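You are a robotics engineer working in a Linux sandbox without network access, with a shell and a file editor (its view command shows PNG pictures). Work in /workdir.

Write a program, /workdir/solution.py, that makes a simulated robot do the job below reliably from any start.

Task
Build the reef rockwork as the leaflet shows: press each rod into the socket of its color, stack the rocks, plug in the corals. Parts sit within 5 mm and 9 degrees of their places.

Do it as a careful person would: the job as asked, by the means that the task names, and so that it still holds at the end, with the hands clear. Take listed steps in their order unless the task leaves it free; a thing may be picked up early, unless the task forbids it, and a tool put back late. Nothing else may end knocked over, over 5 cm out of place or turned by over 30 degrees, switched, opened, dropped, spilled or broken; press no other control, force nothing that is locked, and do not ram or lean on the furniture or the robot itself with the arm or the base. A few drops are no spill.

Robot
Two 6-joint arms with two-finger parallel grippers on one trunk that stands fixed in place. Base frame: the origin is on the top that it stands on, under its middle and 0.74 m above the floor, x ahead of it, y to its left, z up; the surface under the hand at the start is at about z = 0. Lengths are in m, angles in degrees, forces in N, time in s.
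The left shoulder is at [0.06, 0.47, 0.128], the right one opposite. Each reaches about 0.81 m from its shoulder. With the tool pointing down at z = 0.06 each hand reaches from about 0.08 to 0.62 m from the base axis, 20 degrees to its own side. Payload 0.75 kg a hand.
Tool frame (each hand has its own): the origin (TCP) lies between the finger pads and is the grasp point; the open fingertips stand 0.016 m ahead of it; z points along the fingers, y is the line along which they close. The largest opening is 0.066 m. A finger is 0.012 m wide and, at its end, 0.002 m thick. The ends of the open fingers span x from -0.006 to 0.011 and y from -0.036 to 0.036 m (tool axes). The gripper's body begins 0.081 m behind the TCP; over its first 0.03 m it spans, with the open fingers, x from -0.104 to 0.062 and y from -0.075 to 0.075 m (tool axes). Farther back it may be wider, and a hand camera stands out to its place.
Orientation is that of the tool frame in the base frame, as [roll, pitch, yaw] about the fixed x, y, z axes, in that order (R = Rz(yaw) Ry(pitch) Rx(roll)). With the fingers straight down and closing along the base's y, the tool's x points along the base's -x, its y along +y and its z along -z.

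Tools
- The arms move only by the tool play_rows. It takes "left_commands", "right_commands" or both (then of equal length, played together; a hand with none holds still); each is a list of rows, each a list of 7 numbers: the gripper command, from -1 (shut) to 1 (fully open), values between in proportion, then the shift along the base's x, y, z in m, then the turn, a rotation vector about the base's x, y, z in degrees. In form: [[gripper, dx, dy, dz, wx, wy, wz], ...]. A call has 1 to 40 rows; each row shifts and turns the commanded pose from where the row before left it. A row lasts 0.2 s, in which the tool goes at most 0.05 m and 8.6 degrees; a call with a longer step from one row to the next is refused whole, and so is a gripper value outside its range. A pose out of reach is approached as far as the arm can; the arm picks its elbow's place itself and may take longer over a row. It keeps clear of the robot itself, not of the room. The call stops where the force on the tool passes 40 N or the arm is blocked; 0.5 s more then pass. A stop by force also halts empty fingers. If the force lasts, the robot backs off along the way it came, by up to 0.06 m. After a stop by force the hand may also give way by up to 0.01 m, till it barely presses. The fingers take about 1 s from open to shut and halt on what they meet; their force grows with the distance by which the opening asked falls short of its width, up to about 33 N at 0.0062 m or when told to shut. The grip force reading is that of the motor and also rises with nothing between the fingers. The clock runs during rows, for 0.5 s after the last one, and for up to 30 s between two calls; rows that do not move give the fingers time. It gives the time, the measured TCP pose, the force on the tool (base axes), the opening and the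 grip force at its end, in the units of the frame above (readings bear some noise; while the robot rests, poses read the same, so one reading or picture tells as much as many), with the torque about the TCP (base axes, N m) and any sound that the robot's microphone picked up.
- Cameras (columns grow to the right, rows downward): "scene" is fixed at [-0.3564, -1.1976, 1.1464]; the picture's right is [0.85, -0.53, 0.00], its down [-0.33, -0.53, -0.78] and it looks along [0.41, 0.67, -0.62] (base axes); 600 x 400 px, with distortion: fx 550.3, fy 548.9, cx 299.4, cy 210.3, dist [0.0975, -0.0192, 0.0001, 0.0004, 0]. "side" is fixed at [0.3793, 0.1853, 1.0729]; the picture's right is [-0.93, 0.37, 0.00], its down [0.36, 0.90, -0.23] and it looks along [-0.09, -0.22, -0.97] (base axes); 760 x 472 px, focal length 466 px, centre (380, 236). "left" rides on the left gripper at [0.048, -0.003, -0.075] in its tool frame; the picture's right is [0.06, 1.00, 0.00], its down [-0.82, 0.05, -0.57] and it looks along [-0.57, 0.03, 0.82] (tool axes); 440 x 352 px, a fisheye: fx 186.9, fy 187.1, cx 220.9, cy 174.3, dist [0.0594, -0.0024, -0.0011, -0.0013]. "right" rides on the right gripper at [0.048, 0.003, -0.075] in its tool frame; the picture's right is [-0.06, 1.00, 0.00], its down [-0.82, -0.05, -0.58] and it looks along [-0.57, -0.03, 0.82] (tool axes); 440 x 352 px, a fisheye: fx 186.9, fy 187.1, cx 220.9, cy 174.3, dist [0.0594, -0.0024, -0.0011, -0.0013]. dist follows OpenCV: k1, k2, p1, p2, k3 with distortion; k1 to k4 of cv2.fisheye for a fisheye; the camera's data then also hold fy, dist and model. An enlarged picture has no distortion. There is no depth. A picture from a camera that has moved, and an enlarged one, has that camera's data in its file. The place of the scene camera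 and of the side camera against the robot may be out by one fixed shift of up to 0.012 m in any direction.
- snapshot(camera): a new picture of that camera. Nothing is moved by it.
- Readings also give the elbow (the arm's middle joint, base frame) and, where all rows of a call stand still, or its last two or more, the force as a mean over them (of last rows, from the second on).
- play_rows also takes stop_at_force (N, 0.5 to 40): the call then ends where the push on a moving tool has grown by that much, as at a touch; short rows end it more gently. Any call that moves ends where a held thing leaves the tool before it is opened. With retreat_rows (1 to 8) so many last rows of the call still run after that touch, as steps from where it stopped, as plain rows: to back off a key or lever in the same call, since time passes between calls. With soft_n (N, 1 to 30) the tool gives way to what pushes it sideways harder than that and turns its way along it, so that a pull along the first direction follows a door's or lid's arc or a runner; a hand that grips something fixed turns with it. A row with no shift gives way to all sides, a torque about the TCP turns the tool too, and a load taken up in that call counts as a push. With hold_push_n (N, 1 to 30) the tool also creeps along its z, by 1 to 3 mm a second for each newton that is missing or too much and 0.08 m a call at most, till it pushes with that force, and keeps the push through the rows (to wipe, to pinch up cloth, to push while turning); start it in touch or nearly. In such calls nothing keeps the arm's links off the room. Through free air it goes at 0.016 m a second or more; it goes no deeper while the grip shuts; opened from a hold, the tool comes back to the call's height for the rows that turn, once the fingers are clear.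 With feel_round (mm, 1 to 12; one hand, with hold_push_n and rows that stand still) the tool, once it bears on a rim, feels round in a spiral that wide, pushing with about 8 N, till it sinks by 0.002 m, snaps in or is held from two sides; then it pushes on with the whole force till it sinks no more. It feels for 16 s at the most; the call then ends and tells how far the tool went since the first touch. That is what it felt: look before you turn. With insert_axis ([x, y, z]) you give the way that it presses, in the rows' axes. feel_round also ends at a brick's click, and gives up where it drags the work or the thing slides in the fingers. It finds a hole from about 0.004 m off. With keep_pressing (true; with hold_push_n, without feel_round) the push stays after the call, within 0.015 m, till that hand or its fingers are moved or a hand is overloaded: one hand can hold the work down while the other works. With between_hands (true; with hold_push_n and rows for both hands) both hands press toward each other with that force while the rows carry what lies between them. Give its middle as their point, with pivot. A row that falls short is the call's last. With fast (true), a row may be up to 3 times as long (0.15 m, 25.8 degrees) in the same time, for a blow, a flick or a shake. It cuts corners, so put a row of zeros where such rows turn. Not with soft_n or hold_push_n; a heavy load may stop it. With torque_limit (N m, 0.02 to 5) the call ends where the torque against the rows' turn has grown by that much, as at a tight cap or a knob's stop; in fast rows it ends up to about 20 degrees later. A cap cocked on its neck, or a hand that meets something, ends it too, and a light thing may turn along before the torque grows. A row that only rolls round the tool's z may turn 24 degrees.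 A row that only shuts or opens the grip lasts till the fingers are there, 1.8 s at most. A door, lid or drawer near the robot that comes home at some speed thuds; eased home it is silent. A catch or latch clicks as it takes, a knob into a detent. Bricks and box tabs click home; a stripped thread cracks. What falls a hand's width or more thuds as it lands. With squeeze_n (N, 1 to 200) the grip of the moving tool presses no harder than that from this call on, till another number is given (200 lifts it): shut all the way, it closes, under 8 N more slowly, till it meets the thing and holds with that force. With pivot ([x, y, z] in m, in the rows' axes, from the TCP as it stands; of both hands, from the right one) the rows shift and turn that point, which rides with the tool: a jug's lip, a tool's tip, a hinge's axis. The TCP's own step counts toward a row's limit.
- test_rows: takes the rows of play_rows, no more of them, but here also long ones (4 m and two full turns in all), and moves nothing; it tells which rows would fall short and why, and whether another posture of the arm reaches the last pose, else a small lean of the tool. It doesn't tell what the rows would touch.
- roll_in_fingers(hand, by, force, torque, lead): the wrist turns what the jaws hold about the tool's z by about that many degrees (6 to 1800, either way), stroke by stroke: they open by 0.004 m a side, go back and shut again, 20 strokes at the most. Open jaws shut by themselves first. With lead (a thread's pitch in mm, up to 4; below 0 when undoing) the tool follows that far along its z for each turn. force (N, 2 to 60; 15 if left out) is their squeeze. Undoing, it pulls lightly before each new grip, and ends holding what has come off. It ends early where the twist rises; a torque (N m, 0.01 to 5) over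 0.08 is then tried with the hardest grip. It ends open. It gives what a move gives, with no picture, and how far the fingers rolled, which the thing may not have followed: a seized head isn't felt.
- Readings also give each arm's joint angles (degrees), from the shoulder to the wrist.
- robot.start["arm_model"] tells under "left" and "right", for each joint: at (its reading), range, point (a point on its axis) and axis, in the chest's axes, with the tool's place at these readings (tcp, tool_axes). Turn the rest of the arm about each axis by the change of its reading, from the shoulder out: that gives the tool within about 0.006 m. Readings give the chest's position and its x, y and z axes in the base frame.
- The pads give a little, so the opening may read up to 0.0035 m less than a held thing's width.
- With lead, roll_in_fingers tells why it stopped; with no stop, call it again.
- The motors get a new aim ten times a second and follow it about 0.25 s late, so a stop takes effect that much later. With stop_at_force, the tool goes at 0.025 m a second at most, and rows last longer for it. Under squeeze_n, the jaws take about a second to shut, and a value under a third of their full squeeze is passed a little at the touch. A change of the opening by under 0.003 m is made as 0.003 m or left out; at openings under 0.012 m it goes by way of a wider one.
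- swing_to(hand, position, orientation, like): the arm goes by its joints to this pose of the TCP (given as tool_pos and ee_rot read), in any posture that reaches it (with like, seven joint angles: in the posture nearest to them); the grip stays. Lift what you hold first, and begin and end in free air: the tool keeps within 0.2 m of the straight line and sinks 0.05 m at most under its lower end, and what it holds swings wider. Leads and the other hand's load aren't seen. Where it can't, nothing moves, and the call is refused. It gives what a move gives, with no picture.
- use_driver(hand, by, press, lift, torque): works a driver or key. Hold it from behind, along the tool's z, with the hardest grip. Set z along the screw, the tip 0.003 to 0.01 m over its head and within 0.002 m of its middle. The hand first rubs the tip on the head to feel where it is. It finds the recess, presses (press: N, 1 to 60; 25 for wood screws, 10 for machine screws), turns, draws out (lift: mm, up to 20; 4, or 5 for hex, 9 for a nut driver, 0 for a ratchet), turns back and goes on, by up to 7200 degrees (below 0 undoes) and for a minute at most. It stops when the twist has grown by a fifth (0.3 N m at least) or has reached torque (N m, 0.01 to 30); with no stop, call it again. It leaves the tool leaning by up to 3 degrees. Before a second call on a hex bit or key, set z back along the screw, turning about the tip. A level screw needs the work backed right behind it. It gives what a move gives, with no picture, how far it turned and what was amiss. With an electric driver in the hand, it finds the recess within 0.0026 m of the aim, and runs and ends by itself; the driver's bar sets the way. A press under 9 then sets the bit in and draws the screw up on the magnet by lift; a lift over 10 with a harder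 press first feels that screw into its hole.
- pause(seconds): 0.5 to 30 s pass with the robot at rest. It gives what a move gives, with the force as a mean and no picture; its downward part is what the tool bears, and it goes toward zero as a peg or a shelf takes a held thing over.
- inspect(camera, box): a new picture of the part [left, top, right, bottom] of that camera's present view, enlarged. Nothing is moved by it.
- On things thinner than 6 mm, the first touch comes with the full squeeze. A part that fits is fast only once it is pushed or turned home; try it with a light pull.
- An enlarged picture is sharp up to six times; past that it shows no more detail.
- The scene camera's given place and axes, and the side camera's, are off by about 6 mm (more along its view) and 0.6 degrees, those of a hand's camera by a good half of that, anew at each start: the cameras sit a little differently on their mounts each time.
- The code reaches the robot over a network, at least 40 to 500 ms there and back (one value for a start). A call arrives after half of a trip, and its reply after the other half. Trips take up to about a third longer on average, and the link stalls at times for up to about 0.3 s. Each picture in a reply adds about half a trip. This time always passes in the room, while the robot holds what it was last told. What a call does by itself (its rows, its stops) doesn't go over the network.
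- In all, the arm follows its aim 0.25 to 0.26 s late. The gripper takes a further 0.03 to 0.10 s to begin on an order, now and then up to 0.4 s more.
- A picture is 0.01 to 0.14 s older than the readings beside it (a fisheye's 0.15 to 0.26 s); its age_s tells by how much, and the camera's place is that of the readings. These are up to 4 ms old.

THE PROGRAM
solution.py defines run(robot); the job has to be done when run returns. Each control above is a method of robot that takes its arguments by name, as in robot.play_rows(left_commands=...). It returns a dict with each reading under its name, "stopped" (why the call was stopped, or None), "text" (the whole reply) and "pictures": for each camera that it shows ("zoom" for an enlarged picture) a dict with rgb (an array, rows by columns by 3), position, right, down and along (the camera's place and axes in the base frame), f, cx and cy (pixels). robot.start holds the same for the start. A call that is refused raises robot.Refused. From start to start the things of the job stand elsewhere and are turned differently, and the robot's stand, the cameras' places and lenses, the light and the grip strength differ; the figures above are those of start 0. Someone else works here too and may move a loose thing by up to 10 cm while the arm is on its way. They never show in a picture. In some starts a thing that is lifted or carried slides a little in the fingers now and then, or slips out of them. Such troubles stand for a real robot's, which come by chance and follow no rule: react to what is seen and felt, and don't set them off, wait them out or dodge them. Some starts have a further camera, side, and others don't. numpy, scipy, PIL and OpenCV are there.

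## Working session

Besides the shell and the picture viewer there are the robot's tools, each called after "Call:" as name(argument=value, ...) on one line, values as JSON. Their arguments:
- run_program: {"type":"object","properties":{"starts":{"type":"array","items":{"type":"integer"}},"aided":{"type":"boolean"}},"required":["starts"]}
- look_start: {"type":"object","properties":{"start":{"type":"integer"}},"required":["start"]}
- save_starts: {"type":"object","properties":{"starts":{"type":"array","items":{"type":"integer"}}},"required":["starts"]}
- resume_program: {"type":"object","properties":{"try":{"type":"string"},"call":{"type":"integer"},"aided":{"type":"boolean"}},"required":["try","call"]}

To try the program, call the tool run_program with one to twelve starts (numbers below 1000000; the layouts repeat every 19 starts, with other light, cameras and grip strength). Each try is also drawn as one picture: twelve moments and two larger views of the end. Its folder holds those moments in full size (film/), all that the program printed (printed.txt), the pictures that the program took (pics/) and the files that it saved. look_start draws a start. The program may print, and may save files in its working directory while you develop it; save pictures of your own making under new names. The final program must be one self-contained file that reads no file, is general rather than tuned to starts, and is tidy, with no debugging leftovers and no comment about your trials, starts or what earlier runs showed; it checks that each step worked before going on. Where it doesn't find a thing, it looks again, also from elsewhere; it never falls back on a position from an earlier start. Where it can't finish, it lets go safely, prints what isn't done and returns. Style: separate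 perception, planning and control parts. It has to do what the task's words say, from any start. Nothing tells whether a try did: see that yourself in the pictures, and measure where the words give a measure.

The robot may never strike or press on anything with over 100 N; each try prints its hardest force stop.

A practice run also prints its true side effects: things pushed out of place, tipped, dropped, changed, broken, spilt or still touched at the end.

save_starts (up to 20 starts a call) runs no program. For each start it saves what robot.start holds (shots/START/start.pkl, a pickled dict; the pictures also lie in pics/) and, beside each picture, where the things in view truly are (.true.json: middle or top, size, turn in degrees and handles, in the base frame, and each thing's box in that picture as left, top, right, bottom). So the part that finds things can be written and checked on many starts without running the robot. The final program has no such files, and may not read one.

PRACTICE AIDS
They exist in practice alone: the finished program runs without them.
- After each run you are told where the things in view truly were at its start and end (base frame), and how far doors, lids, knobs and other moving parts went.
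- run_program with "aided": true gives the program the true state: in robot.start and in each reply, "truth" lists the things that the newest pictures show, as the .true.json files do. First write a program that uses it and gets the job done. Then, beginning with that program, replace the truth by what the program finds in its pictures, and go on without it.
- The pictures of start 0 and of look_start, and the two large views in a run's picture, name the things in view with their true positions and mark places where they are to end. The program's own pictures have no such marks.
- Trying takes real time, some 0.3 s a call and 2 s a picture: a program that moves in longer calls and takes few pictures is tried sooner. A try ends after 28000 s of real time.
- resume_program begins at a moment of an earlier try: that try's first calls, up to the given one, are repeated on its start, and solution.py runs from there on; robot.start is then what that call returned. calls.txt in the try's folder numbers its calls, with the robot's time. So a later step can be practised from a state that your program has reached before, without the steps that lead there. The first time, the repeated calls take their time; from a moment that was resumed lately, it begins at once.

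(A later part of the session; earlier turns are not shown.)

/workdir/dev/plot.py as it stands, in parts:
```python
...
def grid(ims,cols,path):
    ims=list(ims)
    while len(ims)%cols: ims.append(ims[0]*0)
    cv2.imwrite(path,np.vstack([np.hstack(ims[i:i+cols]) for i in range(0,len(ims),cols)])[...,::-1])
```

```bash
cd /workdir/dev/src; cat 45_search.py 50_space.py 55_looks.py
```

```text
# =============================================================================
# Perception: searching the table for a thing
# =============================================================================

TABLE_AREA = ((-0.12, -0.72), (0.82, 0.72))


def area_round(thing, margin):
    half = thing.size.max() / 2 + margin
    return thing.middle[:2] - half, thing.middle[:2] + half


def section(cloud, height):
    """Points that span the level cut through a convex body."""
    low, high = cloud[cloud[:, 2] <= height, None], cloud[None, cloud[:, 2] > height]
    return (low + (high - low) * (height - low[..., 2:]) / (high - low)[..., 2:]).reshape(-1, 3)[:, :2]


def contrast_kernel(points, cell):
    """Takes the mean within the points' hull less the mean of a band round it."""
    half = int((np.abs(points).max() + 0.014) / cell) + 1
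    inner = np.zeros((2 * half + 1, 2 * half + 1), np.uint8)
    cv2.fillConvexPoly(inner, cv2.convexHull(((points[:, ::-1] / cell + half) * 16).astype(np.int32)), 1, shift=4)
    away = cv2.distanceTransform(1 - inner, cv2.DIST_L2, 5) * cell
    band = (away > 0.003) & (away < 0.013)
    return (inner / inner.sum() - band / band.sum()).astype(np.float32)


class Search:
    """Lays several views onto level planes over an area, and finds where they agree on a thing."""

    def __init__(self, thing, views, scene, area=TABLE_AREA):
        self.thing, self.views, self.layers, self.likes = thing, views, {}, {}
        self.cell = 0.004 if np.ptp(area, axis=0).max() > 0.3 else 0.002
        axes = [np.arange(low, high, self.cell) for low, high in zip(*area)]
        self.grid = np.stack(np.meshgrid(*axes, [0.0], indexing="ij"), axis=-1)[:, :, 0]
        if isinstance(thing, Part):
            self.grid[..., 2] = scene.ground(self.grid)
        self.unexplained = [self._unexplained(view, scene.known([thing])) for view in views]

    def _unexplained(self, view, others):
        """Mask of the pixels that show neither the robot nor a known thing that might be mistaken."""
        clouds = [block.corners() for block in view.screens]
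        clouds += [apply(other.frame, other.cloud) for other in others if isinstance(other, Leaflet)]
        clouds += [apply(other.frame, cloud) for other in others for cloud, colour in other.patches()
                   if np.abs(np.subtract(TONES[colour], TONES[self.thing.colour])[:2]).max() < 0.2]
        return view.clear * (1 - cv2.dilate(view.silhouette(clouds), None, iterations=2))

    def _layer(self, colour, height):
        """How much the plane at this height shows the colour, on average over the views."""
        if colour not in self.likes:
            self.likes[colour] = [likeness(view.tones, colour) * mask for view, mask in zip(self.views, self.unexplained)]
        if (colour, height) not in self.layers:
            points, total, weights = self.grid + height * UP, 0.1 * 0.15, 0.15
            for view, like, mask in zip(self.views, self.likes[colour], self.unexplained):
                pixels, steepness = view.project(points), np.maximum(unit(view.eye - points)[..., 2], 0.0) ** 2
                total, weights = total + steepness * view.sample(like, pixels), weights + steepness * view.sample(mask, pixels)
            self.layers[colour, height] = (total / weights).astype(np.float32)
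        return self.layers[colour, height]

    def _scores(self, posture):
        total, weights = 0.0, 0.0
        for cloud, colour in self.thing.patches():
            cloud = apply(posture, cloud)
            low, span = cloud[:, 2].min(), np.ptp(cloud[:, 2])
            shares = (0.5,) if span < 0.012 else (0.25, 0.9) if span < 0.06 else (0.35, 0.65, 0.95)
            weight = (1.0 if colour == self.thing.colour else 0.35) / len(shares)
            for height in low + span * np.array(shares):
                layer = self._layer(colour, round(height, 3))
                total += weight * cv2.filter2D(layer, -1, contrast_kernel(section(cloud, height), self.cell),
                                               borderType=cv2.BORDER_REPLICATE)
                weights += weight
        return total / weights

    def proposals(self, postures, places, turns):
        """Scores and frames: the best few places, each with its best few distinct postures."""
        scores = np.array([self._scores(posture) for posture in postures])
        rim = int(self.thing.size[:2].min() / 2 / self.cell) + 1
        scores[:, :rim] = scores[:, -rim:] = scores[:, :, :rim] = scores[:, :, -rim:] = -1.0
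        found, least = [], max(0.7 * scores.max(), 0.12)
        for _ in range(places):
            peak = self.grid[np.unravel_index(np.argmax(scores.max(axis=0)), scores.shape[1:])]
            near, here = norm(self.grid - peak) < 0.03, []
            local = scores[:, near]
            for index in np.argsort(-local.max(axis=1)):
                frame = shifted(postures[index], self.grid[near][np.argmax(local[index])])
                if local[index].max() > least and len(here) < turns and all(
                        norm(difference(frame, other)[3:]) > rad(25) for _, other in here):
                    here.append((local[index].max(), frame))
            found += here
            scores[:, near] = -1.0
        return found


def fit_thing(thing, views, scene, guess, reaches=(0.008, 0.004, 0.002, 0.0015), lean=None):
    """Fits a thing that rests near the guessed pose, in the few views that show it best."""
    points = apply(guess, thing.cloud)
    middle = points.mean(axis=0)
    worth = [view.shows(view.project(points[None])).mean() * unit(view.eye - middle)[2] / view.grain(middle) for view in views]
    views = [views[index] for index in np.argsort(worth)[::-1][:4]]
    if lean is None:
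        lean = 0.15 if tilt_of(guess) > rad(10) else 0.04 if isinstance(thing, Rod) else 0.012
    return fit_pose(thing.contours, views, guess, (0.01, 0.01, 0.003, lean, lean, 0.3), reaches,
                    pivot=middle, blocks=scene.blocks([thing]))


def locate(thing, views, scene, area=TABLE_AREA, upright=False, places=3, turns=2):
    """The best fit of the thing within an area, or None if nothing there looks like it."""
    best, result = 0.0, None
    for score, frame in Search(thing, views, scene, area).proposals(thing.postures(upright), places, turns):
        fit = fit_thing(thing, views, scene, frame)
        if fit.agreement * (score + 0.5) > best:
            best, result = fit.agreement * (score + 0.5), fit
    return result
# =============================================================================
# Planning: free space and paths
# =============================================================================

def arm_blocks(model, q):
    """An arm as an obstacle to the other one."""
    elbow, wrist, tool = model.links(q)
    return [capsule(model.shoulder, elbow, 0.055), capsule(elbow, wrist, 0.055),
            Block(tool @ pose((-0.03, 0.0, -0.1)), (0.095, 0.076, 0.116), 0.01)]


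def trunk_blocks(models):
    """The mast and the arms' pedestals."""
    blocks = [capsule((0, 0, -0.05), (0, 0, 0.03), 0.056), capsule((0, 0, 0.06), (-0.18, 0, 0.6), 0.036)]
    for model in models:
        foot = model.shoulder * (1, 1, 0)
        blocks += [capsule(foot, foot + 0.05 * UP, 0.066), capsule(foot, model.shoulder, 0.052),
                   Block(pose(foot), (0.088, 0.088, 0.004), 0.012)]
    return blocks


class Space:
    """Tells how far one arm, with what it carries, stays from the obstacles."""

    def __init__(self, model, blocks, gap=FULL_GAP, load=None, touched=()):
        self.model, self.blocks, self.touched = model, list(blocks), list(touched)
        self.tips = finger_spheres(gap)
        self.load = np.zeros((0, 4)) if load is None else load

    def clearance(self, q):
        """Clearance for joint vectors (n, 6).

        Fingers and load may come close to things; the hand's body and the arm need more room,
        also from the blocks in `touched`, which the fingers and the load are meant to meet.
        """
        elbow, wrist, tool = self.model.links(np.atleast_2d(q))
        near = np.vstack([self.tips, self.load])
        near_points, near_radii = apply(tool, near[:, :3]), near[:, 3]
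        steps = np.linspace(0.0, 1.0, 8)[:, None]
        forearm = elbow[:, None] * steps + wrist[:, None] * (1 - steps)
        palm = apply(tool, PALM_SPHERES[:, :3])
        far_points = np.concatenate([palm, forearm], axis=1)
        far_radii = np.r_[PALM_SPHERES[:, 3], np.full(8, 0.04)] + 0.005
        gaps = [(far_points[..., 2] - far_radii).min(axis=1),
                (near_points[..., 2] - near_radii).min(axis=1) + 0.004]
        for block in self.blocks:
            gaps.append((block.distance(near_points) - near_radii).min(axis=1))
        for block in self.blocks + self.touched:
            gaps.append((block.distance(far_points) - far_radii).min(axis=1))
        # The hand against the arm's own upper arm, whose lower part stands behind the line to the elbow.
        along = (elbow - self.model.shoulder)[:, None]
        offset = palm - self.model.shoulder
        share = np.clip((offset * along).sum(axis=-1) / self.model.upper ** 2, 0.0, 1.0)
        gaps.append((norm(offset - share[..., None] * along) - PALM_SPHERES[:, 3] - 0.022).min(axis=1))
        return np.min(gaps, axis=0)

    def admits(self, tools, room=0.004):
        """Joints for tool poses (n, 4, 4), and their clearance (-1 where out of reach or too tight)."""
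        q = self.model.solve(tools)
        clear = np.full(len(q), -1.0)
        reached = self.model.slack(q) > 0
        if reached.any():
            clear[reached] = self.clearance(q[reached])
        return q, np.where(clear >= room, clear, -1.0)

    def raised(self, q, height):
        """The posture with the tool higher by so much, drawn in where the arm needs that."""
        tool = shifted(self.model.forward(q), height * UP)
        inward = -np.array([np.cos(q[0]), np.sin(q[0]), 0.0])
        pulls = np.array([0.0, 0.01, 0.02, 0.04, 0.06, 0.09, -0.03, -0.06, 0.13, 0.18])
        options = self.model.solve(pose(tool[:3, 3] + np.outer(pulls, inward), tool[:3, :3]))
        usable = (self.model.slack(options) > min(0.0, self.model.slack(q))) & (np.abs(options - q).max(axis=1) < 1.5)
        return options[np.argmax(usable)] if usable.any() else q

    def path(self, start, goal, room=0.02):
        """Joint waypoints from start to goal that keep clear, or None."""
        ends = self.clearance([start, goal])
        end_points = self.model.forward(np.array([start, goal]))[:, :3, 3]
        neutral = self.model.solve(pose(self.model.shoulder + (0.3, 0.0, 0.15), hand_rotation(0.0)))

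        def climb(q, height):
            lift = height - self.model.forward(q)[2, 3]
            return [self.raised(q, part * lift) for part in (0.0, 1 / 3, 2 / 3, 1.0)] if lift > 0 else [q]

        def routes():
            for height in np.arange(end_points[:, 2].min(), 0.36, 0.03):
                yield climb(start, height) + climb(goal, height)[::-1]
            for height, share in itertools.product((0.2, 0.3), (0.5, 0.0, 1.0)):
                first, last = climb(start, height), climb(goal, height)[::-1]
                drawn_in = [np.r_[q[0], neutral[1:5], start[5] * (1 - share) + goal[5] * share]
                            for q in (start, goal)]
                yield first + drawn_in + last

        for wanted in (room, room / 3):
            for route in routes():
                samples = self.sampled(route)
                points = self.model.forward(samples)[:, :3, 3]
                # Near a tight end the path only has to be about as clear as that end.
                needed = np.minimum(wanted, np.min(
                    [end - 0.002 + 0.15 * np.maximum(norm(points - point) - 0.04, 0.0)
                     for end, point in zip(ends, end_points)], axis=0))
                if np.all(self.clearance(samples) >= needed):
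                    return route
        return None

    def sampled(self, route):
        pieces = [route[0][None]]
        for a, b in zip(route, route[1:]):
            count = int(np.abs(b - a) @ (0.6, 0.6, 0.5, 0.2, 0.2, 0.1) / 0.02) + 1
            pieces.append(np.linspace(a, b, count + 1)[1:])
        return np.vstack(pieces)
# =============================================================================
# Planning: where to look from
# =============================================================================

def polar_posture(model, heading, radius, height, pitch):
    """A posture given from the arm's base axis; headings and pitches in degrees, outward positive."""
    heading = rad(heading) * model.outward
    position = (*(model.shoulder[:2] + radius * np.array([np.cos(heading), np.sin(heading)])), height)
    return model.solve(pose(position, hand_rotation(heading, rad(pitch))))


REST = (10, 0.26, 0.3, -12)
SURVEY = (REST, (-5, 0.42, 0.3, 15), (-35, 0.26, 0.3, -12), (-80, 0.27, 0.3, -12),
          (-85, 0.42, 0.3, 10), (-55, 0.44, 0.3, 12))


def aimed_tools(model, target, rotations, distances, pixel=(220, 95)):
    """Tool poses that show a point at this pixel of the hand camera, from these distances."""
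    mount = model.mount()
    ahead = mount[:3, 3] + np.multiply.outer(distances, mount[:3, :3] @ model.lens.rays(pixel))
    return pose(target - np.einsum("...ij,...j->...i", rotations, ahead), rotations)


def calibration_postures(space, plate, count, generator):
    """Postures that show all three rings and together tell most about the arm's errors."""
    model, sockets, tries = space.model, apply(plate, SOCKETS), 1500
    rotations = hand_rotation(heading_of(plate[:3, 3] - model.shoulder) + generator.uniform(-2.2, 2.2, tries),
                              generator.uniform(-0.4, 0.9, tries), generator.uniform(-0.35, 0.35, tries))
    q, clear = space.admits(aimed_tools(model, sockets.mean(axis=0), rotations,
                                        generator.uniform(0.19, 0.36, tries)), room=0.025)
    q = q[(clear > 0) & (model.slack(q) > rad(6))]

    def pixels(errors):
        return model.lens.project(apply(inverse(model.camera(q - model.offsets, errors)), sockets))

    seen = pixels(model.errors)
    usable = np.all((seen[..., 1] > 30) & ((seen[..., 1] < 118) | (np.abs(seen[..., 0] - 220) < 30)), axis=1)
    slopes = np.stack([(pixels(model.errors + step) - seen).reshape(len(q), 6) / 0.003
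                       for step in np.diag(0.01 * ERROR_SPREADS)], axis=-1)[usable]
    gains, q = np.swapaxes(slopes, 1, 2) @ slopes, q[usable]
    known, chosen = np.eye(12), []
    for _ in range(min(count, len(q))):
        worth = np.linalg.slogdet(known + gains)[1]
        worth[chosen] = -np.inf
        chosen.append(int(np.argmax(worth)))
        known = known + gains[chosen[-1]]
    return sorted(q[chosen], key=lambda posture: posture[5])
```

```bash
cd /workdir/dev/src; cat 60_grasps.py 70_arm.py 80_job.py
```

```text
# =============================================================================
# Planning: grasps, and who carries a part where
# =============================================================================

PAD = np.array([0.002, 0.0, 0.008])  # the point between the fingers that bears on a part
CLEAR_ABOVE = 0.014  # how far a part or the fingers are kept over what they are about to meet


def pad_grasp(point, heading, pitch, roll=0.0):
    rotation = hand_rotation(heading, rad(pitch), rad(roll))
    return pose(np.asarray(point) - rotation @ PAD, rotation)


def overhang(pitch):
    """How far the fingers' ends reach below the pad's point."""
    return 0.008 * np.cos(rad(pitch)) + 0.006 * abs(np.sin(rad(pitch)))


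def grasps_of(part):
    """Tool poses in the part's frame, and their costs."""
    pitches = (-55, -47, -40, -33, -20, 0, 10, 20, 30, 38, 45, 52, 60, 68)
    if isinstance(part, Rod):
        # The shallow grasps take a lying rod without the fingers meeting the table.
        found = [(pad_grasp((0, 0, part.height - 0.022), 0.0, pitch), abs(pitch - 18) / 40) for pitch in pitches]
        found += [(pad_grasp((-np.sign(pitch) * (overhang(90 - abs(pitch)) - 0.004), 0, part.height - 0.026), 0.0, pitch),
                   2 + abs(pitch - 18) / 40) for pitch in pitches if abs(pitch) > 30]
    elif isinstance(part, Coral):
        found = [(pad_grasp((0, 0, DISC_BOTTOM + 0.0012 + overhang(pitch)), 0.0, pitch), abs(pitch - 24) / 40)
                 for pitch in pitches]
    else:
        found = [(pad_grasp((0, 0, part.height / 2), heading, pitch, roll), abs(pitch - 5) / 40 + abs(roll) / 8)
                 for heading in (0.0, np.pi) for pitch in (-25, -12, 0, 10, 20, 30, 40) for roll in (-8, 0, 8)]
    return np.array([grasp for grasp, _ in found]), np.array([cost for _, cost in found])


def approach_height(part, frame, grasp):
    """How far over a grasp the hand has to be for its fingers to clear the part."""
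    return max(apply(frame, part.cloud)[:, 2].max() - apply(frame @ grasp, PAD)[2] + 0.01 + CLEAR_ABOVE, 0.04)


def rate_grasps(space, frames, grasps, rise):
    """For each grasp, the best of the part's frames and its merit.

    The hand must be able to go straight up from there by `rise`; where it cannot, the merit is -inf.
    """
    tools = (frames[None] @ grasps[:, None]).reshape(-1, 4, 4)
    heights = np.linspace(0.0, rise, 4)
    postures = np.array([space.model.solve(shifted(tools, height * UP)) for height in heights])
    slack = np.minimum(space.model.slack(postures).min(axis=0), rad(20))
    clear = np.where((slack > 0) & (np.ptp(postures, axis=0).max(axis=-1) < rad(60)), 0.015, -1.0)
    for q in postures:
        live = clear > 0.001
        if live.any():
            clear[live] = np.minimum(clear[live], space.clearance(q[live]))
    merit = 2 * np.sqrt(np.abs(clear) / 0.015) + slack / rad(20) - np.abs(postures[0]) @ (0, 0, 0, 0.3, 0, 0.1)
    merit = np.where(clear > 0.001, merit, -np.inf).reshape(len(grasps), -1)
    return frames[merit.argmax(axis=1)], merit.max(axis=1)


@dataclass
class Carry:
    """One arm takes a part from one frame to another, which is its seat or a stop on the table."""
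    side: str
    grasp: np.ndarray
    source: np.ndarray
    target: np.ndarray
    final: bool


class Planner:
    """Plans with the scene as it is known, and with the idle arm at rest."""

    def __init__(self, scene, models):
        self.scene, self.models = scene, {model.side: model for model in models}

    def space(self, side, part, touched=(), load=None):
        idle = next(model for model in self.models.values() if model.side != side)
        blocks = trunk_blocks(self.models.values()) + arm_blocks(idle, polar_posture(idle, *REST))
        return Space(self.models[side], blocks + self.scene.blocks([part, *touched]), part.opening, load,
                     [block for thing in touched for block in thing.blocks()])

    def at_source(self, side, part, grasps):
        rise = max(approach_height(part, part.frame, grasps[0]), 0.05)
        return rate_grasps(self.space(side, part, [part]), part.equivalents(part.frame), grasps, rise)

    def at_seat(self, side, part, grasps):
        space = self.space(side, part, part.supports if isinstance(part, Coral) else ())
        return rate_grasps(space, part.equivalents(self.scene.goal(part)), grasps, max(part.depth + CLEAR_ABOVE, 0.045))

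    def stops(self, part, near):
        """Frames in which the part can be put on a free piece of table, the nearest first."""
        spots = np.stack(np.meshgrid(np.arange(0.08, 0.52, 0.025), np.arange(-0.45, 0.46, 0.025), [0.01]), -1).reshape(-1, 3)
        blocks = self.scene.blocks([part]) + trunk_blocks(self.models.values())
        postures = part.postures(upright=not isinstance(part, Rod))
        postures = np.array([each for each in postures if not isinstance(part, Rod) or tilt_of(each) > 0])
        room = np.min([block.distance(spots) for block in blocks], axis=0)
        for index in np.argsort(norm(spots - near) - 2 * np.minimum(room, 0.07)):
            frames = shifted(postures[::len(postures) // 16 + 1], spots[index] * (1, 1, 0))
            points = apply(frames, part.spheres[:, :3])
            free = np.min([(block.distance(points) - part.spheres[:, 3]).min(axis=1) for block in blocks], axis=0) > 0.018
            if free.any():
                yield frames[free]

    def at_stop(self, side, part, frames, grasps):
        """For each of a stop's frames, and for each grasp: the equivalent frame to use and its merit."""
        space = self.space(side, part)
        return zip(*(rate_grasps(space, part.equivalents(frame), grasps, 0.055) for frame in frames))

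    def carry(self, part):
        """The next carry that brings a part to its seat or to where it can be taken anew, or None."""
        grasps, costs = grasps_of(part)
        takes = {side: self.at_source(side, part, grasps) for side in self.models}
        puts = {side: self.at_seat(side, part, grasps) for side in self.models}
        merits = {side: takes[side][1] + puts[side][1] - costs for side in self.models}
        side = max(merits, key=lambda each: merits[each].max())
        best = np.argmax(merits[side])
        if np.isfinite(merits[side][best]):
            return Carry(side, grasps[best], takes[side][0][best], puts[side][0][best], True)
        giver = max(takes, key=lambda each: (takes[each][1] - costs).max())
        taker = max(puts, key=lambda each: (puts[each][1] - costs).max())
        first, second = (np.flatnonzero(np.isfinite(rating[1])) for rating in (takes[giver], puts[taker]))
        if not len(first) or not len(second):
            return None
        middle = (self.models[giver].shoulder + self.models[taker].shoulder) / 2 * (1, 1, 0) + (0.2, 0.0, 0.0)
        options = []
        for frames in itertools.islice(self.stops(part, middle), 150):
            targets, giving = self.at_stop(giver, part, frames, grasps[first])
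            giving = np.array(giving) + (takes[giver][1] - costs)[first]
            usable = np.flatnonzero(np.isfinite(giving.max(axis=1)))
            if len(usable):
                taking = np.array(list(self.at_stop(taker, part, frames[usable], grasps[second]))[1])
                taking = (taking + (puts[taker][1] - costs)[second]).max(axis=1)
                for index, merit in zip(usable[np.isfinite(taking)], taking[np.isfinite(taking)]):
                    best = np.argmax(giving[index])
                    options.append((merit + giving[index, best], Carry(
                        giver, grasps[first[best]], takes[giver][0][first[best]], targets[index][best], False)))
            if len(options) > 12:
                break
        return max(options, key=lambda option: option[0])[1] if options else None
# =============================================================================
# Control: one arm
# =============================================================================

STIFFNESS = np.array([240.0, 240.0, 215.0, 65.0, 65.0, 65.0])  # of the joints, in N m per radian
PICTURE_AGE = 0.4  # a picture lags the readings by less than this


class Trouble(Exception):
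    """A step did not go as planned."""


class Arm:
    """Moves one arm in the calibrated frame and makes up for its joints' friction."""

    def __init__(self, robot, side):
        self.robot, self.side = robot, side
        self.model = ArmModel(robot.start, side)
        self.opening = FULL_GAP
        self.command = tool_of(robot.start, side)
        self.sag = np.zeros(6)  # command minus reading, without the friction's share
        self._read(robot.start)
        self.sense = np.zeros(6)  # the way each joint last turned, and where it then was
        self.mark = self.motors
        self.aimed = self.tool

    def _read(self, reply):
        self.reply = reply
        self.motors = self.model.solve(tool_of(reply, self.side))
        self.gap = reply[self.side + "_finger_gap"]

    @property
    def joints(self):
        return self.motors + self.model.offsets

    @property
    def tool(self):
        return self.model.forward(self.joints)

    @property
    def friction(self):
        """By how much each joint trails its command."""
        stretch = norm(self.model.links(self.motors)[1][:2] - self.model.shoulder[:2])
        return rad([0.27, 0.2 + 0.7 * stretch, 0.41, 0.12, 0.1, 0.22])

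    def _play(self, commands, still, **options):
        """Sends commanded poses as rows; tells why the robot stopped, if it did."""
        grip = float(np.clip(2 * self.opening / FULL_GAP - 1, -1.0, 1.0))
        commands = list(commands) + [commands[-1]] * still
        for first in range(0, len(commands), 40):
            rows = []
            for command in commands[first:first + 40]:
                step = difference(self.command, command)
                rows.append([grip, *step[:3].tolist(), *np.degrees(step[3:]).tolist()])
                self.command = command
            self._read(self.robot.play_rows(**{self.side + "_commands": rows}, **options))
            if self.reply["stopped"]:
                self.command = tool_of(self.reply, self.side)
                return self.reply["stopped"]
            if "out of reach" in self.reply["text"]:
                self.command = self.model.forward(self.motors + self.sag + self.sense * self.friction)
                return "out of reach"
        return None

    def _aim(self, aims, step, still=1, **options):
        """Commands joint vectors, with as many rows between them as keep the steps short."""
        rows = [self.model.solve(self.command)]
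        for aim in np.clip(aims, self.model.stops[0] + rad(0.7), self.model.stops[1] - rad(0.7)):
            for count in itertools.count(1):
                piece = np.linspace(rows[-1], aim, count + 1)
                tools = self.model.forward(piece)
                steps = np.array([difference(a, b) for a, b in zip(tools, tools[1:])])
                if norm(steps[:, :3]).max() <= step and norm(steps[:, 3:]).max() <= rad(7.5):
                    break
            rows += list(piece[1:])
        return self._play(self.model.forward(np.array(rows[1:])), still, **options)

    def follow(self, route, step=0.03, free=True, bend=0.0, **options):
        """Passes through joint waypoints; `free` says that nothing is touched on the way."""
        friction, before, aims = self.friction, self.motors, []
        for waypoint in np.asarray(route) - self.model.offsets:
            moves = np.abs(waypoint - self.mark) > rad(0.15)
            self.sense = np.where(moves, np.sign(waypoint - self.mark), self.sense)
            self.mark = np.where(moves, waypoint, self.mark)
            aims.append(waypoint + self.sag + self.sense * friction + bend)
        stopped = self._aim(aims, step, **options)
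        if free and stopped:
            raise Trouble(f"the {self.side} arm was stopped: {stopped}")
        if free:
            self.sag += np.where(np.abs(self.motors - before) > rad(3), 0.8, 0.4) * (waypoint - self.motors)
        self.aimed = self.model.forward(route[-1])
        return stopped

    def line(self, target, step=0.02, **options):
        """Moves the tool straight to a pose."""
        whole = difference(self.aimed, target)
        count = int(max(norm(whole[:3]) / step, norm(whole[3:]) / rad(6))) + 1
        route = self.model.solve(np.array([nudged(self.aimed, whole * k / count) for k in range(1, count + 1)]))
        if np.abs(np.diff(np.vstack([self.joints, route]), axis=0)).max() > rad(45):
            raise Trouble(f"the {self.side} arm cannot go straight there")
        return self.follow(route, step=step + 0.012, **options)

    def settle(self, target, point=np.zeros(3), within=0.0006, tries=6):
        """Brings a point of the tool frame exactly over its place, ready to go straight down.

        The joints stick and slip, so each correction backs them off and brings them in again,
        the way they will turn on the way down.
        """
        goal = self.model.solve(target) - self.model.offsets
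        down = np.linalg.solve(self.model.jacobian(goal), np.r_[-0.01 * UP, 0, 0, 0])
        self.line(target)
        for attempt in range(tries):
            miss = apply(self.tool, point) - apply(target, point)
            sense = np.where(np.abs(down) > rad(0.15), np.sign(down), self.sense)
            if norm(miss * (1, 1, 0.5)) < within and np.all(sense == self.sense):
                break
            self.sense, self.mark = sense, goal
            aim, back = goal + self.sag + sense * self.friction, sense * (2 * self.friction + rad(0.5)) + 0.5 * down
            self._aim([aim - share * back for share in (1.0, 1.0, 0.67, 0.33, 0.0)], 0.04)
            self.sag += max(0.35, 0.7 - 0.1 * attempt) * (goal - self.motors)

    def push(self, target, point, force):
        """Aims at a pose and adds what bends the soft joints into a downward force at a point of the tool."""
        q = self.model.solve(target)
        wrench = np.r_[-force * UP, np.cross(target[:3, :3] @ point, -force * UP)]
        return self.follow([q], step=0.008, free=False, bend=self.model.jacobian(q).T @ wrench / STIFFNESS)

    def set_fingers(self, opening, **options):
        self.opening = opening
        self._play([self.command], 1, **options)

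    def look(self):
        time.sleep(PICTURE_AGE)
        return View(self.robot.snapshot(camera=self.side)["pictures"][self.side], self.model, self.gap)

    def look_at(self, points, margin=6.0):
        """An enlarged picture of the region that holds these points."""
        lens = self.model.lens
        pixels = lens.project(apply(inverse(self.model.camera(self.motors)), points))
        pixels = np.clip(pixels, 0, lens.size)
        middle = (pixels.min(axis=0) + pixels.max(axis=0)) / 2
        half = np.clip(np.ptp(pixels, axis=0).max() / 2 + margin, 30, 150)
        middle = np.clip(middle, half, lens.size - half)
        box = [int(v) for v in np.r_[middle - half, middle + half]]
        time.sleep(PICTURE_AGE)
        return View(self.robot.inspect(camera=self.side, box=box)["pictures"]["zoom"], self.model, self.gap)
# =============================================================================
# Control: the job
# =============================================================================

UNSURVEYED = [Block(pose((0.3, 0.0, 0.0)), (1.0, 1.0, 0.115)), Block(pose((0.75, 0.0, 0.0)), (0.3, 1.0, 0.24))]


class Builder:
    def __init__(self, robot):
        self.robot = robot
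        self.arms = [Arm(robot, side) for side in ("left", "right")]
        self.scene = Scene()
        self.generator = np.random.default_rng(0)
        self.surveyed = False

    def other(self, arm):
        return self.arms[1 - self.arms.index(arm)]

    def space(self, arm, gap=None, load=None, touched=(), without=()):
        other = self.other(arm)
        blocks = trunk_blocks([each.model for each in self.arms]) + arm_blocks(other.model, other.joints)
        blocks += self.scene.blocks([*touched, *without]) if self.surveyed else UNSURVEYED
        return Space(arm.model, blocks, arm.opening if gap is None else gap, load,
                     [block for thing in touched for block in thing.blocks()])

    def travel(self, arm, goal, **options):
        route = self.space(arm, **options).path(arm.joints, goal)
        if route is None:
            raise Trouble(f"the {arm.side} arm has no free way")
        arm.follow(route[1:])

    def rest(self, arm):
        self.travel(arm, polar_posture(arm.model, *REST))

    def survey_views(self, arm):
        views = []
        for posture in SURVEY:
            self.travel(arm, polar_posture(arm.model, *posture))
            views.append(arm.look())
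        return views

    def prepare(self):
        for arm in self.arms:
            self.rest(arm)
        self.views, sightings = [], []
        for arm in self.arms:
            views = self.survey_views(arm)
            self.views += views
            arm.model.cast = colour_cast(views)
            rings = [rings for rings in map(find_rings, views) if rings is not None]
            plate = plate_through(np.median(rings, axis=0))
            for posture in calibration_postures(self.space(arm), plate, 10, self.generator):
                self.travel(arm, posture)
                sightings += ring_sightings(arm.look_at(apply(plate, SOCKETS), 28))
            self.rest(arm)
        self.sightings = sightings
        self.scene.plate.frame, self.misses = calibrate([arm.model for arm in self.arms], sightings, plate)
        for arm in self.arms:
            arm.aimed = arm.tool
```

```bash
cd /workdir/dev; cat harness.py; cat exp_crude.py; cat tplan.py; cat /workdir/solution.py | head -60; ls
```

```text
import sys,pickle,traceback; sys.path.insert(0,'/workdir/dev')
import sol
from sol import *
np.set_printoptions(suppress=True,linewidth=170,precision=2)
LOG={'calls':[],'views':[]}
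class Spy:
    def __init__(s,r): s.r=r; s.start=r.start; s.Refused=r.Refused; s.truth={t['name']:t for t in r.start.get('truth',[])}; s.n=0
    def __getattr__(s,k):
        f=getattr(s.r,k)
        def g(**kw):
            o=f(**kw); s.n+=1
            if k=='play_rows': LOG['calls'].append((s.n,kw,{x:y for x,y in o.items() if x not in ('pictures','truth')}))
            for t in o.get('truth',[]) or []: s.truth[t['name']]=t
            return o
        return g
def truth_frame(t):
    return flat_pose(*t['centre'][:2],rad(t['yaw']),t['centre'][2]-t['size'][2]/2)
def truth_scene(b,robot):
    sc=b.scene
    for p in sc.parts: p.frame=truth_frame(robot.truth[p.name])
    for h,n in zip(sc.holders,('rod holder','frag holder')): h.frame=truth_frame(robot.truth[n])
    if 'leaflet' in robot.truth: sc.leaflet.frame=truth_frame(robot.truth['leaflet'])
    b.surveyed=True
def keep(robot,tag,view,**kw):
    LOG['views'].append(dict(tag=tag,view=view,truth=dict(robot.truth),n=robot.n,**kw)); return view
def dump():
    for d in LOG['views']:
        for k in ('tones','clear'): d['view'].__dict__.pop(k,None)
    pickle.dump(LOG,open('log.pkl','wb'))
def overlay(view,contours,im=None,col=(255,0,0)):
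    im=view.rgb.copy() if im is None else im
    for c in contours:
        for p in view.project(c.points): cv2.circle(im,tuple(int(x) for x in np.clip((p-.5)*16,-3e4,3e4)),10,col,-1,cv2.LINE_AA,4)
    return im

_play0=Arm._play
def _play1(self,commands,still,**o):
    LOG.setdefault('aims',[]).append((getattr(self.robot,'n',0),self.side,self.model.solve(np.array(commands)))); return _play0(self,commands,still,**o)
Arm._play=_play1
import sys; sys.path.insert(0,'/workdir/dev')
from harness import *
def run(robot):
    robot=Spy(robot)
    try: main(robot)
    except Exception: print(traceback.format_exc()[-700:])
    dump()
def main(robot):
    b=Builder(robot); b.prepare(); truth_scene(b,robot); sc=b.scene
    LOG['sightings']=b.sightings; LOG['survey']=b.views; LOG['truth0']=dict(robot.truth)
    print('misses',np.percentile(b.misses*1e3,[50,90,100]),sc.plate.frame[:2,3]*1e3)
    for part in sc.parts:
        if part.frame is None or robot.truth[part.name]['tilt']>5: continue
        G,C=zip(*grasps_of(part)); goal=sc.plate.frame@part.seat
        rods=[r for r in sc.parts[:3] if r.colour in part.sockets]
        depth=SOCKET_DEPTH if isinstance(part,Rod) else PLUG_BOTTOM if isinstance(part,Coral) else max(r.seat[2,3]+r.height for r in rods)-part.seat[2,3]
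        best=None
        for a in b.arms:
            sp=b.space(a,gap=part.opening,touched=[part])
            f1,m1=best_spins(sp,part,part.frame,G,.05); f2,m2=best_spins(sp,part,goal,G,depth+.012)
            k=np.argmax(m1+m2-C); m=(m1+m2-C)[k]
            if best is None or m>best[0]: best=(m,a,G[k],f1[k],f2[k],k)
        m,a,g,part.frame,goal,k=best
        print(part.name,a.side,k,round(m,1),'call',robot.n)
        if m<-10: continue
        if b.other(a).tool[2,3]<.25: b.rest(b.other(a))
        a.set_fingers(part.opening); b.travel(a,a.model.solve(shifted(part.frame@g,.05*UP)))
        v=keep(robot,'pre',a.look_at(apply(part.frame,part.cloud),15),part=part.name,frame=part.frame)
        fit=fit_pose(part.contours,[v],part.frame,(.01,.01,.0005,.005,.005,.01)); e=difference(part.frame,fit.frame)[:2]*1e3
        part.frame=fit.frame; a.line(part.frame@g,free=False); 
        keep(robot,'open',a.look_at(apply(part.frame,part.cloud),10),part=part.name,frame=part.frame)
        a.set_fingers(0); a._play([a.command],5); held=inverse(a.tool)@part.frame
        keep(robot,'shut',a.look_at(apply(part.frame,part.cloud),10),part=part.name,frame=part.frame)
        a.line(shifted(a.aimed,.05*UP),step=.008,free=False); print(' pre',e,round(fit.agreement,2),'gap',a.gap,end=' ')
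        load=np.c_[apply(held,part.spheres[:,:3]),part.spheres[:,3]]
        target=goal@inverse(held)
        b.travel(a,a.model.solve(shifted(target,(depth+.012)*UP)),load=load,without=[part])
        v=keep(robot,'hand',a.look_at(apply(a.tool@held,part.cloud),10),part=part.name,frame=a.tool@held)
        fit=fit_pose(part.contours,[v],v.tool@held,(.003,.002,.001,.01,.01,.03),(.004,.002,.0015),axes=v.tool[:3,:3],pivot=apply(v.tool,PAD))
        h2=inverse(v.tool)@fit.frame; d=difference(held,h2); print('inhand',d[:3]*1e3,np.degrees(d[3:]),round(fit.agreement,2)); held=h2
        target=goal@inverse(held); tip=held[:3,3]
        a.settle(shifted(target,(depth+.003)*UP),tip)
        keep(robot,'hover',a.look(),part=part.name,frame=a.tool@held); t=robot.truth[part.name]
        print(' hover truth-est',(np.array(t['centre'])-apply(a.tool@held,UP*part.height/2))*1e3,t['tilt'],round(np.degrees(wrap(rad(t['yaw'])-heading_of(goal[:3,0])))))
        force=0; out=[]; top=20 if not isinstance(part,Rock) else 8
        for i in range(40):
            h=apply(a.tool,tip)[2]-goal[2,3]; lead=.004 if h>depth-.006 or h<.012 or force else .012
            a.push(shifted(target,(h-lead)*UP),tip,force); e=(apply(a.tool,tip)-goal[:3,3])*1e3
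            extra=[l for l in a.reply['text'].split('\n') if not any(w in l for w in ('left','right','chest','time_s'))]
            out.append('%d:%.0f(%.1f %.1f %.1f)%s'%(force,a.reply[a.side+'_ft_force'][2],*e,extra or ''))
            if h-e[2]/1e3<.001: force+=4
            if force>top: break
        print('  ',' '.join(out[:3]),'..',' '.join(out[3:][-7:]))
        a.push(a.tool,tip,0); a.set_fingers(part.opening); a._play([a.command],3)
        a.line(shifted(a.aimed,.06*UP),free=False)
        keep(robot,'after',a.look(),part=part.name,frame=goal); t=robot.truth[part.name]; tp=truth_frame(robot.truth['rock base plate'])
        print('   end',(apply(inverse(tp@part.seat),np.array(t['centre']))-UP*part.height/2)*1e3,t['tilt'],t['yaw']-robot.truth['rock base plate']['yaw'])
        part.frame=goal; part.placed=True
    for a in b.arms: b.rest(a)
from harness import *
import time,json,glob
def layout(n):
    s=pickle.load(open(f'/workdir/shots/{n}/start.pkl','rb')); T={}
    for f in glob.glob(f'/workdir/shots/{n}/pics/*.true.json'):
        j=json.load(open(f)); T.update({t['name']:t for t in (j if isinstance(j,list) else j['things'])})
    sc=Scene()
    for p in sc.parts:
        t=T[p.name]; p.frame=truth_frame(t)
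        if t['tilt']>5:
            R=about(2,rad(t['yaw']+(0 if n else 0)))@about(1,rad(t['tilt'])); p.frame=pose(np.array(t['centre'])-R@UP*p.height/2,R)
    for h,k in zip(sc.holders+[sc.plate,sc.leaflet],('rod holder','frag holder','rock base plate','leaflet')):
        if k in T: h.frame=truth_frame(T[k])
    return s,sc
if __name__=='__main__':
  for n in map(int,sys.argv[1:]):
    s,sc=layout(n); P=Planner(sc,[ArmModel(s,k) for k in ('left','right')]); out=[]; t0=time.time()
    for p in sc.parts:
        o=p.name[:3]
        for k in range(3):
            c=P.carry(p)
            if c is None: o+='!!NONE'; break
            pitch=np.degrees(np.arctan2(c.grasp[2,0],-c.grasp[2,2])); roll=np.degrees(np.arcsin(c.grasp[2,1]))
            cl=[P.space(c.side,p,[p]).clearance(P.models[c.side].solve(c.source@c.grasp))[0]]
            o+=':%s%d%s'%(c.side[0].upper(),round(pitch),'r' if abs(roll)>1 else '')+('(%.0f)'%(cl[0]*1e3) if cl[0]<.005 else ''); p.frame=c.target
            if c.final: break
            o+='[%.2f,%.2f]'%tuple(c.target[:2,3])
        p.frame=sc.goal(p); p.placed=True; out.append(o)
    print(n,round(time.time()-t0),' '.join(out),flush=True)
import sys; sys.path.insert(0,'/workdir/dev')
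from harness import *
def run(robot):
    robot=Spy(robot); b=Builder(robot)
    for a in b.arms: b.rest(a)
    a=b.arms[1]; m=a.model
    def show(tag):
        o=a.reply; print(tag,np.degrees(a.motors).round(),'cmd-read',difference(a.tool,a.command)[:3]*1e3,o['stopped'],[l[:300] for l in o['text'].split('\n') if not l.startswith(('left','right_','right joints','chest','time_s'))])
    q=m.solve(a.command)
    for name,d in (('pitch',(0,0,0,0,25,0)),('roll',(0,0,0,0,0,178)),('elbow',(0,20,-68,0,0,0))):
        q=m.solve(a.command); q2=q+rad(d)
        a._aim([q2],.03); show(name+' out')
        if name=='roll':
            T=m.forward(q2); a._play([T@pose(rotation=about(2,rad(6*k))) for k in (1,2,3)],1); show('more'); a._play([T@pose(rotation=about(2,rad(6*k))) for k in (2,1,0)],1); show('less')
        a._aim([q],.03); show(name+' back')
    print({k:v for k,v in a.reply.items() if not k.startswith(('left','right','text'))})
__pycache__
base.py
build.py
c19.png
c334.png
cal19.pkl
cal271.pkl
cal334.pkl
exp_crude.py
exp_shapes.py
fit_007_start10.pkl
fit_007_start12.pkl
harness.py
kin.py
kin2.py
lay.py
lay.txt
learn.py
m.png
m19.png
m2.png
m334.png
mont.py
platefit.py
plot.py
shapes.pkl
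sol.py
src
sx.py
t.py
t2.py
t3.py
t4.py
t5.py
t6.py
tplan.py
zc.py
```

View /workdir/start0/pics/000_scene.png

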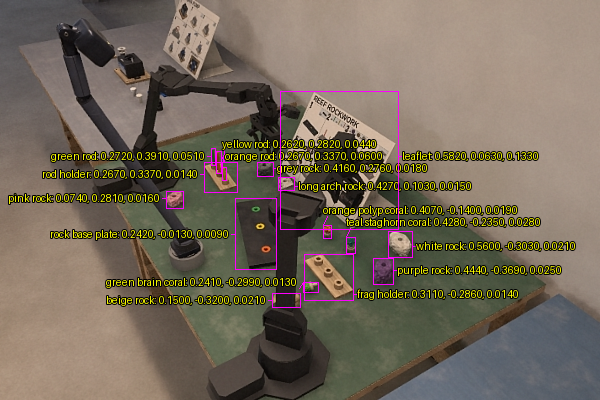

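View /workdir/start0/pics/000_side.png

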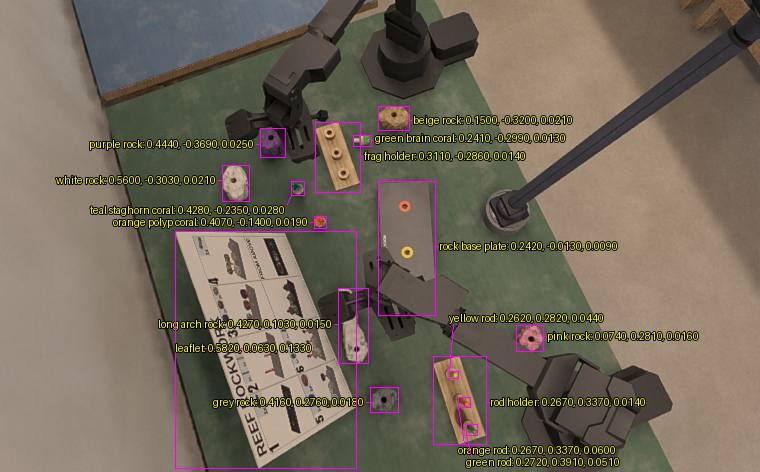

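```bash
cd /workdir; cat runs/016_start334/printed.txt | cut -c1-330 | head -70; ls runs; ls runs/016_start334; cat dev/mont.py dev/plot.py
```

```text
misses [0.19 0.42 0.51] [238.06  92.38]
orange rod left 2 5.9 call 68
 pre [-7.16  3.17] 0.76 gap 0.0084 inhand [-0.12 -2.79 -0.28] [ 1.08  0.28 -3.51] 0.55
 hover truth-est [ 2.82 -2.03 -1.22] 2 -62
   0:1(-0.8 -0.0 10.9) 0:1(-1.5 -0.5 6.3) 0:1(-1.3 -0.9 1.7) .. 20:24(-0.9 0.9 -42.6) 20:23(-0.8 0.8 -45.5) 20:23(-1.0 1.0 -47.8) 20:23(-1.0 1.0 -50.1) 20:23(-0.8 1.0 -52.8) 20:31(-0.9 0.8 -55.1) 20:6(-0.3 1.4 -54.9)['stops so far: 1, the hardest at 42 N']
   end [0.11 0.21 0.  ] 0 -34.0
yellow rod left 2 5.8 call 122
 pre [-7.21  1.51] 0.7 gap 0.0084 inhand [ 0.31 -2.74 -0.8 ] [ 0.05  0.23 -0.13] 0.74
 hover truth-est [ 3.96 -3.31 -0.49] 1 -62
   0:4(-0.1 0.3 11.1)['stops so far: 1, the hardest at 42 N'] 0:9(0.4 -1.0 10.5)['stops so far: 1, the hardest at 42 N'] 4:12(0.3 -1.5 10.4)['stops so far: 1, the hardest at 42 N'] .. 20:23(-2.4 0.7 -9.5)['stops so far: 1, the hardest at 42 N'] 20:23(-2.6 0.5 -12.1)['stops so far: 1, the hardest at 42 N'] 20:23(-2.8 0.5 -15.1)['
   end [-0.86  0.03  0.  ] 0 -47.0
green rod left 1 5.7 call 162
 pre [-10.1   -1.46] 0.85 gap 0.0084 inhand [ 0.32 -0.99 -0.23] [-0.01  0.14  0.02] 0.68
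 hover truth-est [ 2.11 -2.6   0.06] 1 -92
   0:0(-1.3 -0.8 10.4)['stops so far: 1, the hardest at 42 N'] 0:2(-1.0 -0.5 7.5)['stops so far: 1, the hardest at 42 N'] 0:1(-1.2 -0.6 4.8)['stops so far: 1, the hardest at 42 N'] .. 20:22(-2.0 1.1 -29.6)['stops so far: 1, the hardest at 42 N'] 20:23(-2.1 1.0 -32.0)['stops so far: 1, the hardest at 42 N'] 20:22(-2.1 1.2 -34.3)[
   end [-0.06 -0.61  0.  ] 0 -89.0
white rock left 13 4.2 call 215
 pre [-4.52  4.42] 0.68 gap 0.0552 inhand [1.15 0.08 0.32] [ 0.05 -0.17 -0.18] 0.45
 hover truth-est [ 4.63 -5.88 -0.94] 1 1
   0:-0(-0.4 -0.6 87.8)['stops so far: 1, the hardest at 42 N'] 0:7(-0.4 -1.4 86.7)['stops so far: 1, the hardest at 42 N'] 0:6(-0.4 -2.3 86.7)['stops so far: 1, the hardest at 42 N'] .. 4:1(-3.9 2.3 12.4)['stops so far: 1, the hardest at 42 N'] 4:-0(-3.8 2.5 6.2)['stops so far: 1, the hardest at 42 N'] 4:3(-3.5 1.7 1.6)['stops 
   end [-0.17 -1.77  0.  ] 0 0.0
beige rock left 0 -inf call 260
purple rock right 4 5.1 call 260
 pre [-0.49  1.48] 0.87 gap 0.0507 inhand [ 0.37 -0.49 -0.22] [ 0.03 -0.17 -0.23] 0.63
 hover truth-est [ 2.59 -3.46 -0.12] 2 -1
   0:0(0.2 -1.0 66.8)['stops so far: 1, the hardest at 42 N'] 0:0(0.1 -0.2 64.4)['stops so far: 1, the hardest at 42 N'] 0:0(0.3 0.3 61.2)['stops so far: 1, the hardest at 42 N'] .. 0:1(-0.7 1.0 16.5)['stops so far: 1, the hardest at 42 N'] 0:1(-0.1 1.0 7.2)['stops so far: 1, the hardest at 42 N'] 0:1(-0.8 0.5 5.6)['stops so far
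   end [-0.06 -0.61 -0.  ] 0 -2.0
long arch rock left 25 4.7 call 299
 pre [-7.27  4.72] 0.29 gap 0.0277 inhand [-1.06  0.65  1.55] [-0.02  0.3   0.25] 0.22
 hover truth-est [ 3.46 -4.05  0.71] 0 -1
   0:1(-0.9 -0.4 42.7)['stops so far: 1, the hardest at 42 N'] 0:-0(-1.2 -0.6 38.8)['stops so far: 1, the hardest at 42 N'] 0:0(-1.4 -0.5 27.5)['stops so far: 1, the hardest at 42 N'] .. 0:1(-1.1 -0.3 15.2)['stops so far: 1, the hardest at 42 N'] 0:-1(-1.4 -0.3 3.3)['stops so far: 1, the hardest at 42 N'] 0:-0(-1.4 0.1 -0.5)['st
   end [-0.45 -0.37 -3.  ] 6 0.0
pink rock left 7 5.8 call 333
 pre [-5.82  6.06] 0.81 gap 0.0468 inhand [-0.25 -0.44  0.07] [-0.04 -0.07  0.03] 0.52
 hover truth-est [ 5.41 -4.17 -1.53] 0 1
   0:1(-0.1 -0.3 14.7)['stops so far: 1, the hardest at 42 N'] 0:1(-0.8 -0.2 11.0)['stops so far: 1, the hardest at 42 N'] 0:1(-1.1 -0.1 7.8)['stops so far: 1, the hardest at 42 N'] .. 0:2(-0.4 -0.4 4.7)['stops so far: 1, the hardest at 42 N'] 0:1(-1.0 0.5 1.8)['stops so far: 1, the hardest at 42 N'] 0:11(-1.1 0.5 1.1)['stops so
   end [2.23 0.92 3.  ] 6 -1.0
grey rock left 10 5.6 call 361
 pre [-10.14   5.88] 0.74 gap 0.0473 inhand [ 0.65 -2.2   0.15] [-0.1  -0.22  0.24] 0.52
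 hover truth-est [ 2.57 -4.18 -1.13] 1 1
   0:0(0.5 -0.1 20.8)['stops so far: 1, the hardest at 42 N'] 0:2(0.2 -0.0 18.4)['stops so far: 1, the hardest at 42 N'] 0:5(0.0 -0.0 18.2)['stops so far: 1, the hardest at 42 N'] .. 4:0(-0.6 1.0 8.3)['stops so far: 1, the hardest at 42 N'] 4:4(-0.5 1.5 2.5)['stops so far: 1, the hardest at 42 N'] 4:12(0.2 1.3 1.4)['stops so far
   end [-0.78  1.51 -0.  ] 0 0.0
teal staghorn coral left 5 3.6 call 393
 pre [0.45 5.29] 0.78 gap 0.0244 inhand [2.29 3.53 0.43] [-0.    0.18 -0.01] 0.46
 hover truth-est [ 0.83 -3.66 -0.76] 0 61
   0:2(-0.8 -0.5 11.9)['stops so far: 1, the hardest at 42 N'] 0:4(-0.3 -0.6 9.2)['stops so far: 1, the hardest at 42 N'] 0:6(0.5 -2.0 9.0)['stops so far: 1, the hardest at 42 N'] .. 4:10(0.6 -0.3 7.1)['stops so far: 1, the hardest at 42 N'] 8:12(0.9 0.0 6.0)['stops so far: 1, the hardest at 42 N'] 8:14(0.8 -0.2 5.7)['stops so f
   end [3.22 0.78 4.5 ] 4 62.0
orange polyp coral left 0 -inf call 427
green brain coral right 1 4.7 call 427
 pre [1.36 3.06] 0.43 gap 0.0241 inhand [-0.94  3.95  0.03] [-0.03 -0.01 -0.29] 0.5
 hover truth-est [ 1.5  -1.78 -0.49] 3 -15
   0:-0(-0.7 -0.1 11.0)['stops so far: 1, the hardest at 42 N'] 0:0(-0.4 0.3 8.2)['stops so far: 1, the hardest at 42 N'] 0:1(-0.8 0.7 7.9)['stops so far: 1, the hardest at 42 N'] .. 8:8(-1.0 0.3 7.2)['stops so far: 1, the hardest at 42 N'] 12:6(-1.1 0.2 7.2)['stops so far: 1, the hardest at 42 N'] 16:10(-1.2 0.1 5.5)['stops so 
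   end [-0.2 -1.6 -0.5] 2 -15.0
002_start2
003_start16
004_start16
005_start10
006_start10
007_start10
007_start12
008_start29
010_start29
010_start48
010_start67
011_start19
011_start271
011_start334
012_start19
013_start19
014_start19
015_start19
016_start334
017_start38
017_start40
017_start61
017_start82
018_start61
019_start61
020_start61
calls.txt
film
film.png
log.pkl
pics
printed.txt
solution.py
import sys,cv2,numpy as np
def mont(files,out,cols=3,w=None,label=True):
    ims=[cv2.imread(f) if isinstance(f,str) else f for f in files]
    if w: ims=[cv2.resize(i,(w,int(i.shape[0]*w/i.shape[1])),interpolation=cv2.INTER_AREA if w<i.shape[1] else cv2.INTER_CUBIC) for i in ims]
    H=max(i.shape[0] for i in ims);W=max(i.shape[1] for i in ims)
    rows=(len(ims)+cols-1)//cols
    o=np.zeros((rows*H,cols*W,3),np.uint8)
    for k,i in enumerate(ims):
        y,x=k//cols*H,k%cols*W
        o[y:y+i.shape[0],x:x+i.shape[1]]=i
        if label and isinstance(files[k],str): cv2.putText(o,files[k][-34:],(x+3,y+12),0,0.4,(0,255,255),1)
    cv2.imwrite(out,o)
if __name__=='__main__':
    mont(sys.argv[4:],sys.argv[1],int(sys.argv[2]),int(sys.argv[3]) or None)
import cv2,numpy as np
COL=[(255,0,0),(0,0,255),(0,150,0),(200,0,200),(0,150,200),(0,0,0)]
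def plot(series,w=800,h=220,title='',scatter=False):
    im=np.full((h,w,3),255,np.uint8)
    series=[(np.arange(len(s)),np.asarray(s)) if not isinstance(s,tuple) else s for s in series]
    xs=np.concatenate([s[0] for s in series]); ys=np.concatenate([s[1] for s in series])
    x0,x1,y0,y1=xs.min(),xs.max(),ys.min(),ys.max()
    f=lambda x,y:np.c_[45+(x-x0)/(x1-x0+1e-12)*(w-55),h-12-(y-y0)/(y1-y0+1e-12)*(h-30)].astype(np.int32)
    for y in np.linspace(y0,y1,5):
        p=f(np.array([x0]),np.array([y]))[0]; cv2.line(im,(45,int(p[1])),(w,int(p[1])),(220,220,220)); cv2.putText(im,'%.3g'%y,(0,int(p[1])+4),0,.38,(0,0,0))
    for c,(x,y) in zip(COL*3,series):
        p=f(np.asarray(x),np.asarray(y))
        if not scatter: cv2.polylines(im,[p],False,c,1,cv2.LINE_AA)
        for q in p: cv2.circle(im,tuple(int(v) for v in q),2,c,-1)
    cv2.putText(im,title+'  x %.3g..%.3g'%(x0,x1),(60,12),0,.45,(0,0,0)); return im
def grid(ims,cols,path):
    ims=list(ims)
    while len(ims)%cols: ims.append(ims[0]*0)
    cv2.imwrite(path,np.vstack([np.hstack(ims[i:i+cols]) for i in range(0,len(ims),cols)])[...,::-1])
```

```bash
cd /workdir/dev; cat > t.py <<'E'
from harness import *
from plot import grid
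L=pickle.load(open('/workdir/runs/016_start334/log.pkl','rb'))
ims=[]
for name in ('orange rod','white rock','long arch rock','teal staghorn coral'):
    for d in L['views']:
        if d['part']==name: ims.append(cv2.resize(d['view'].rgb,(300,270),interpolation=cv2.INTER_AREA))
print(len(ims)); grid(ims,6,'m.png')
E
python3 t.py
```

```text
24
```

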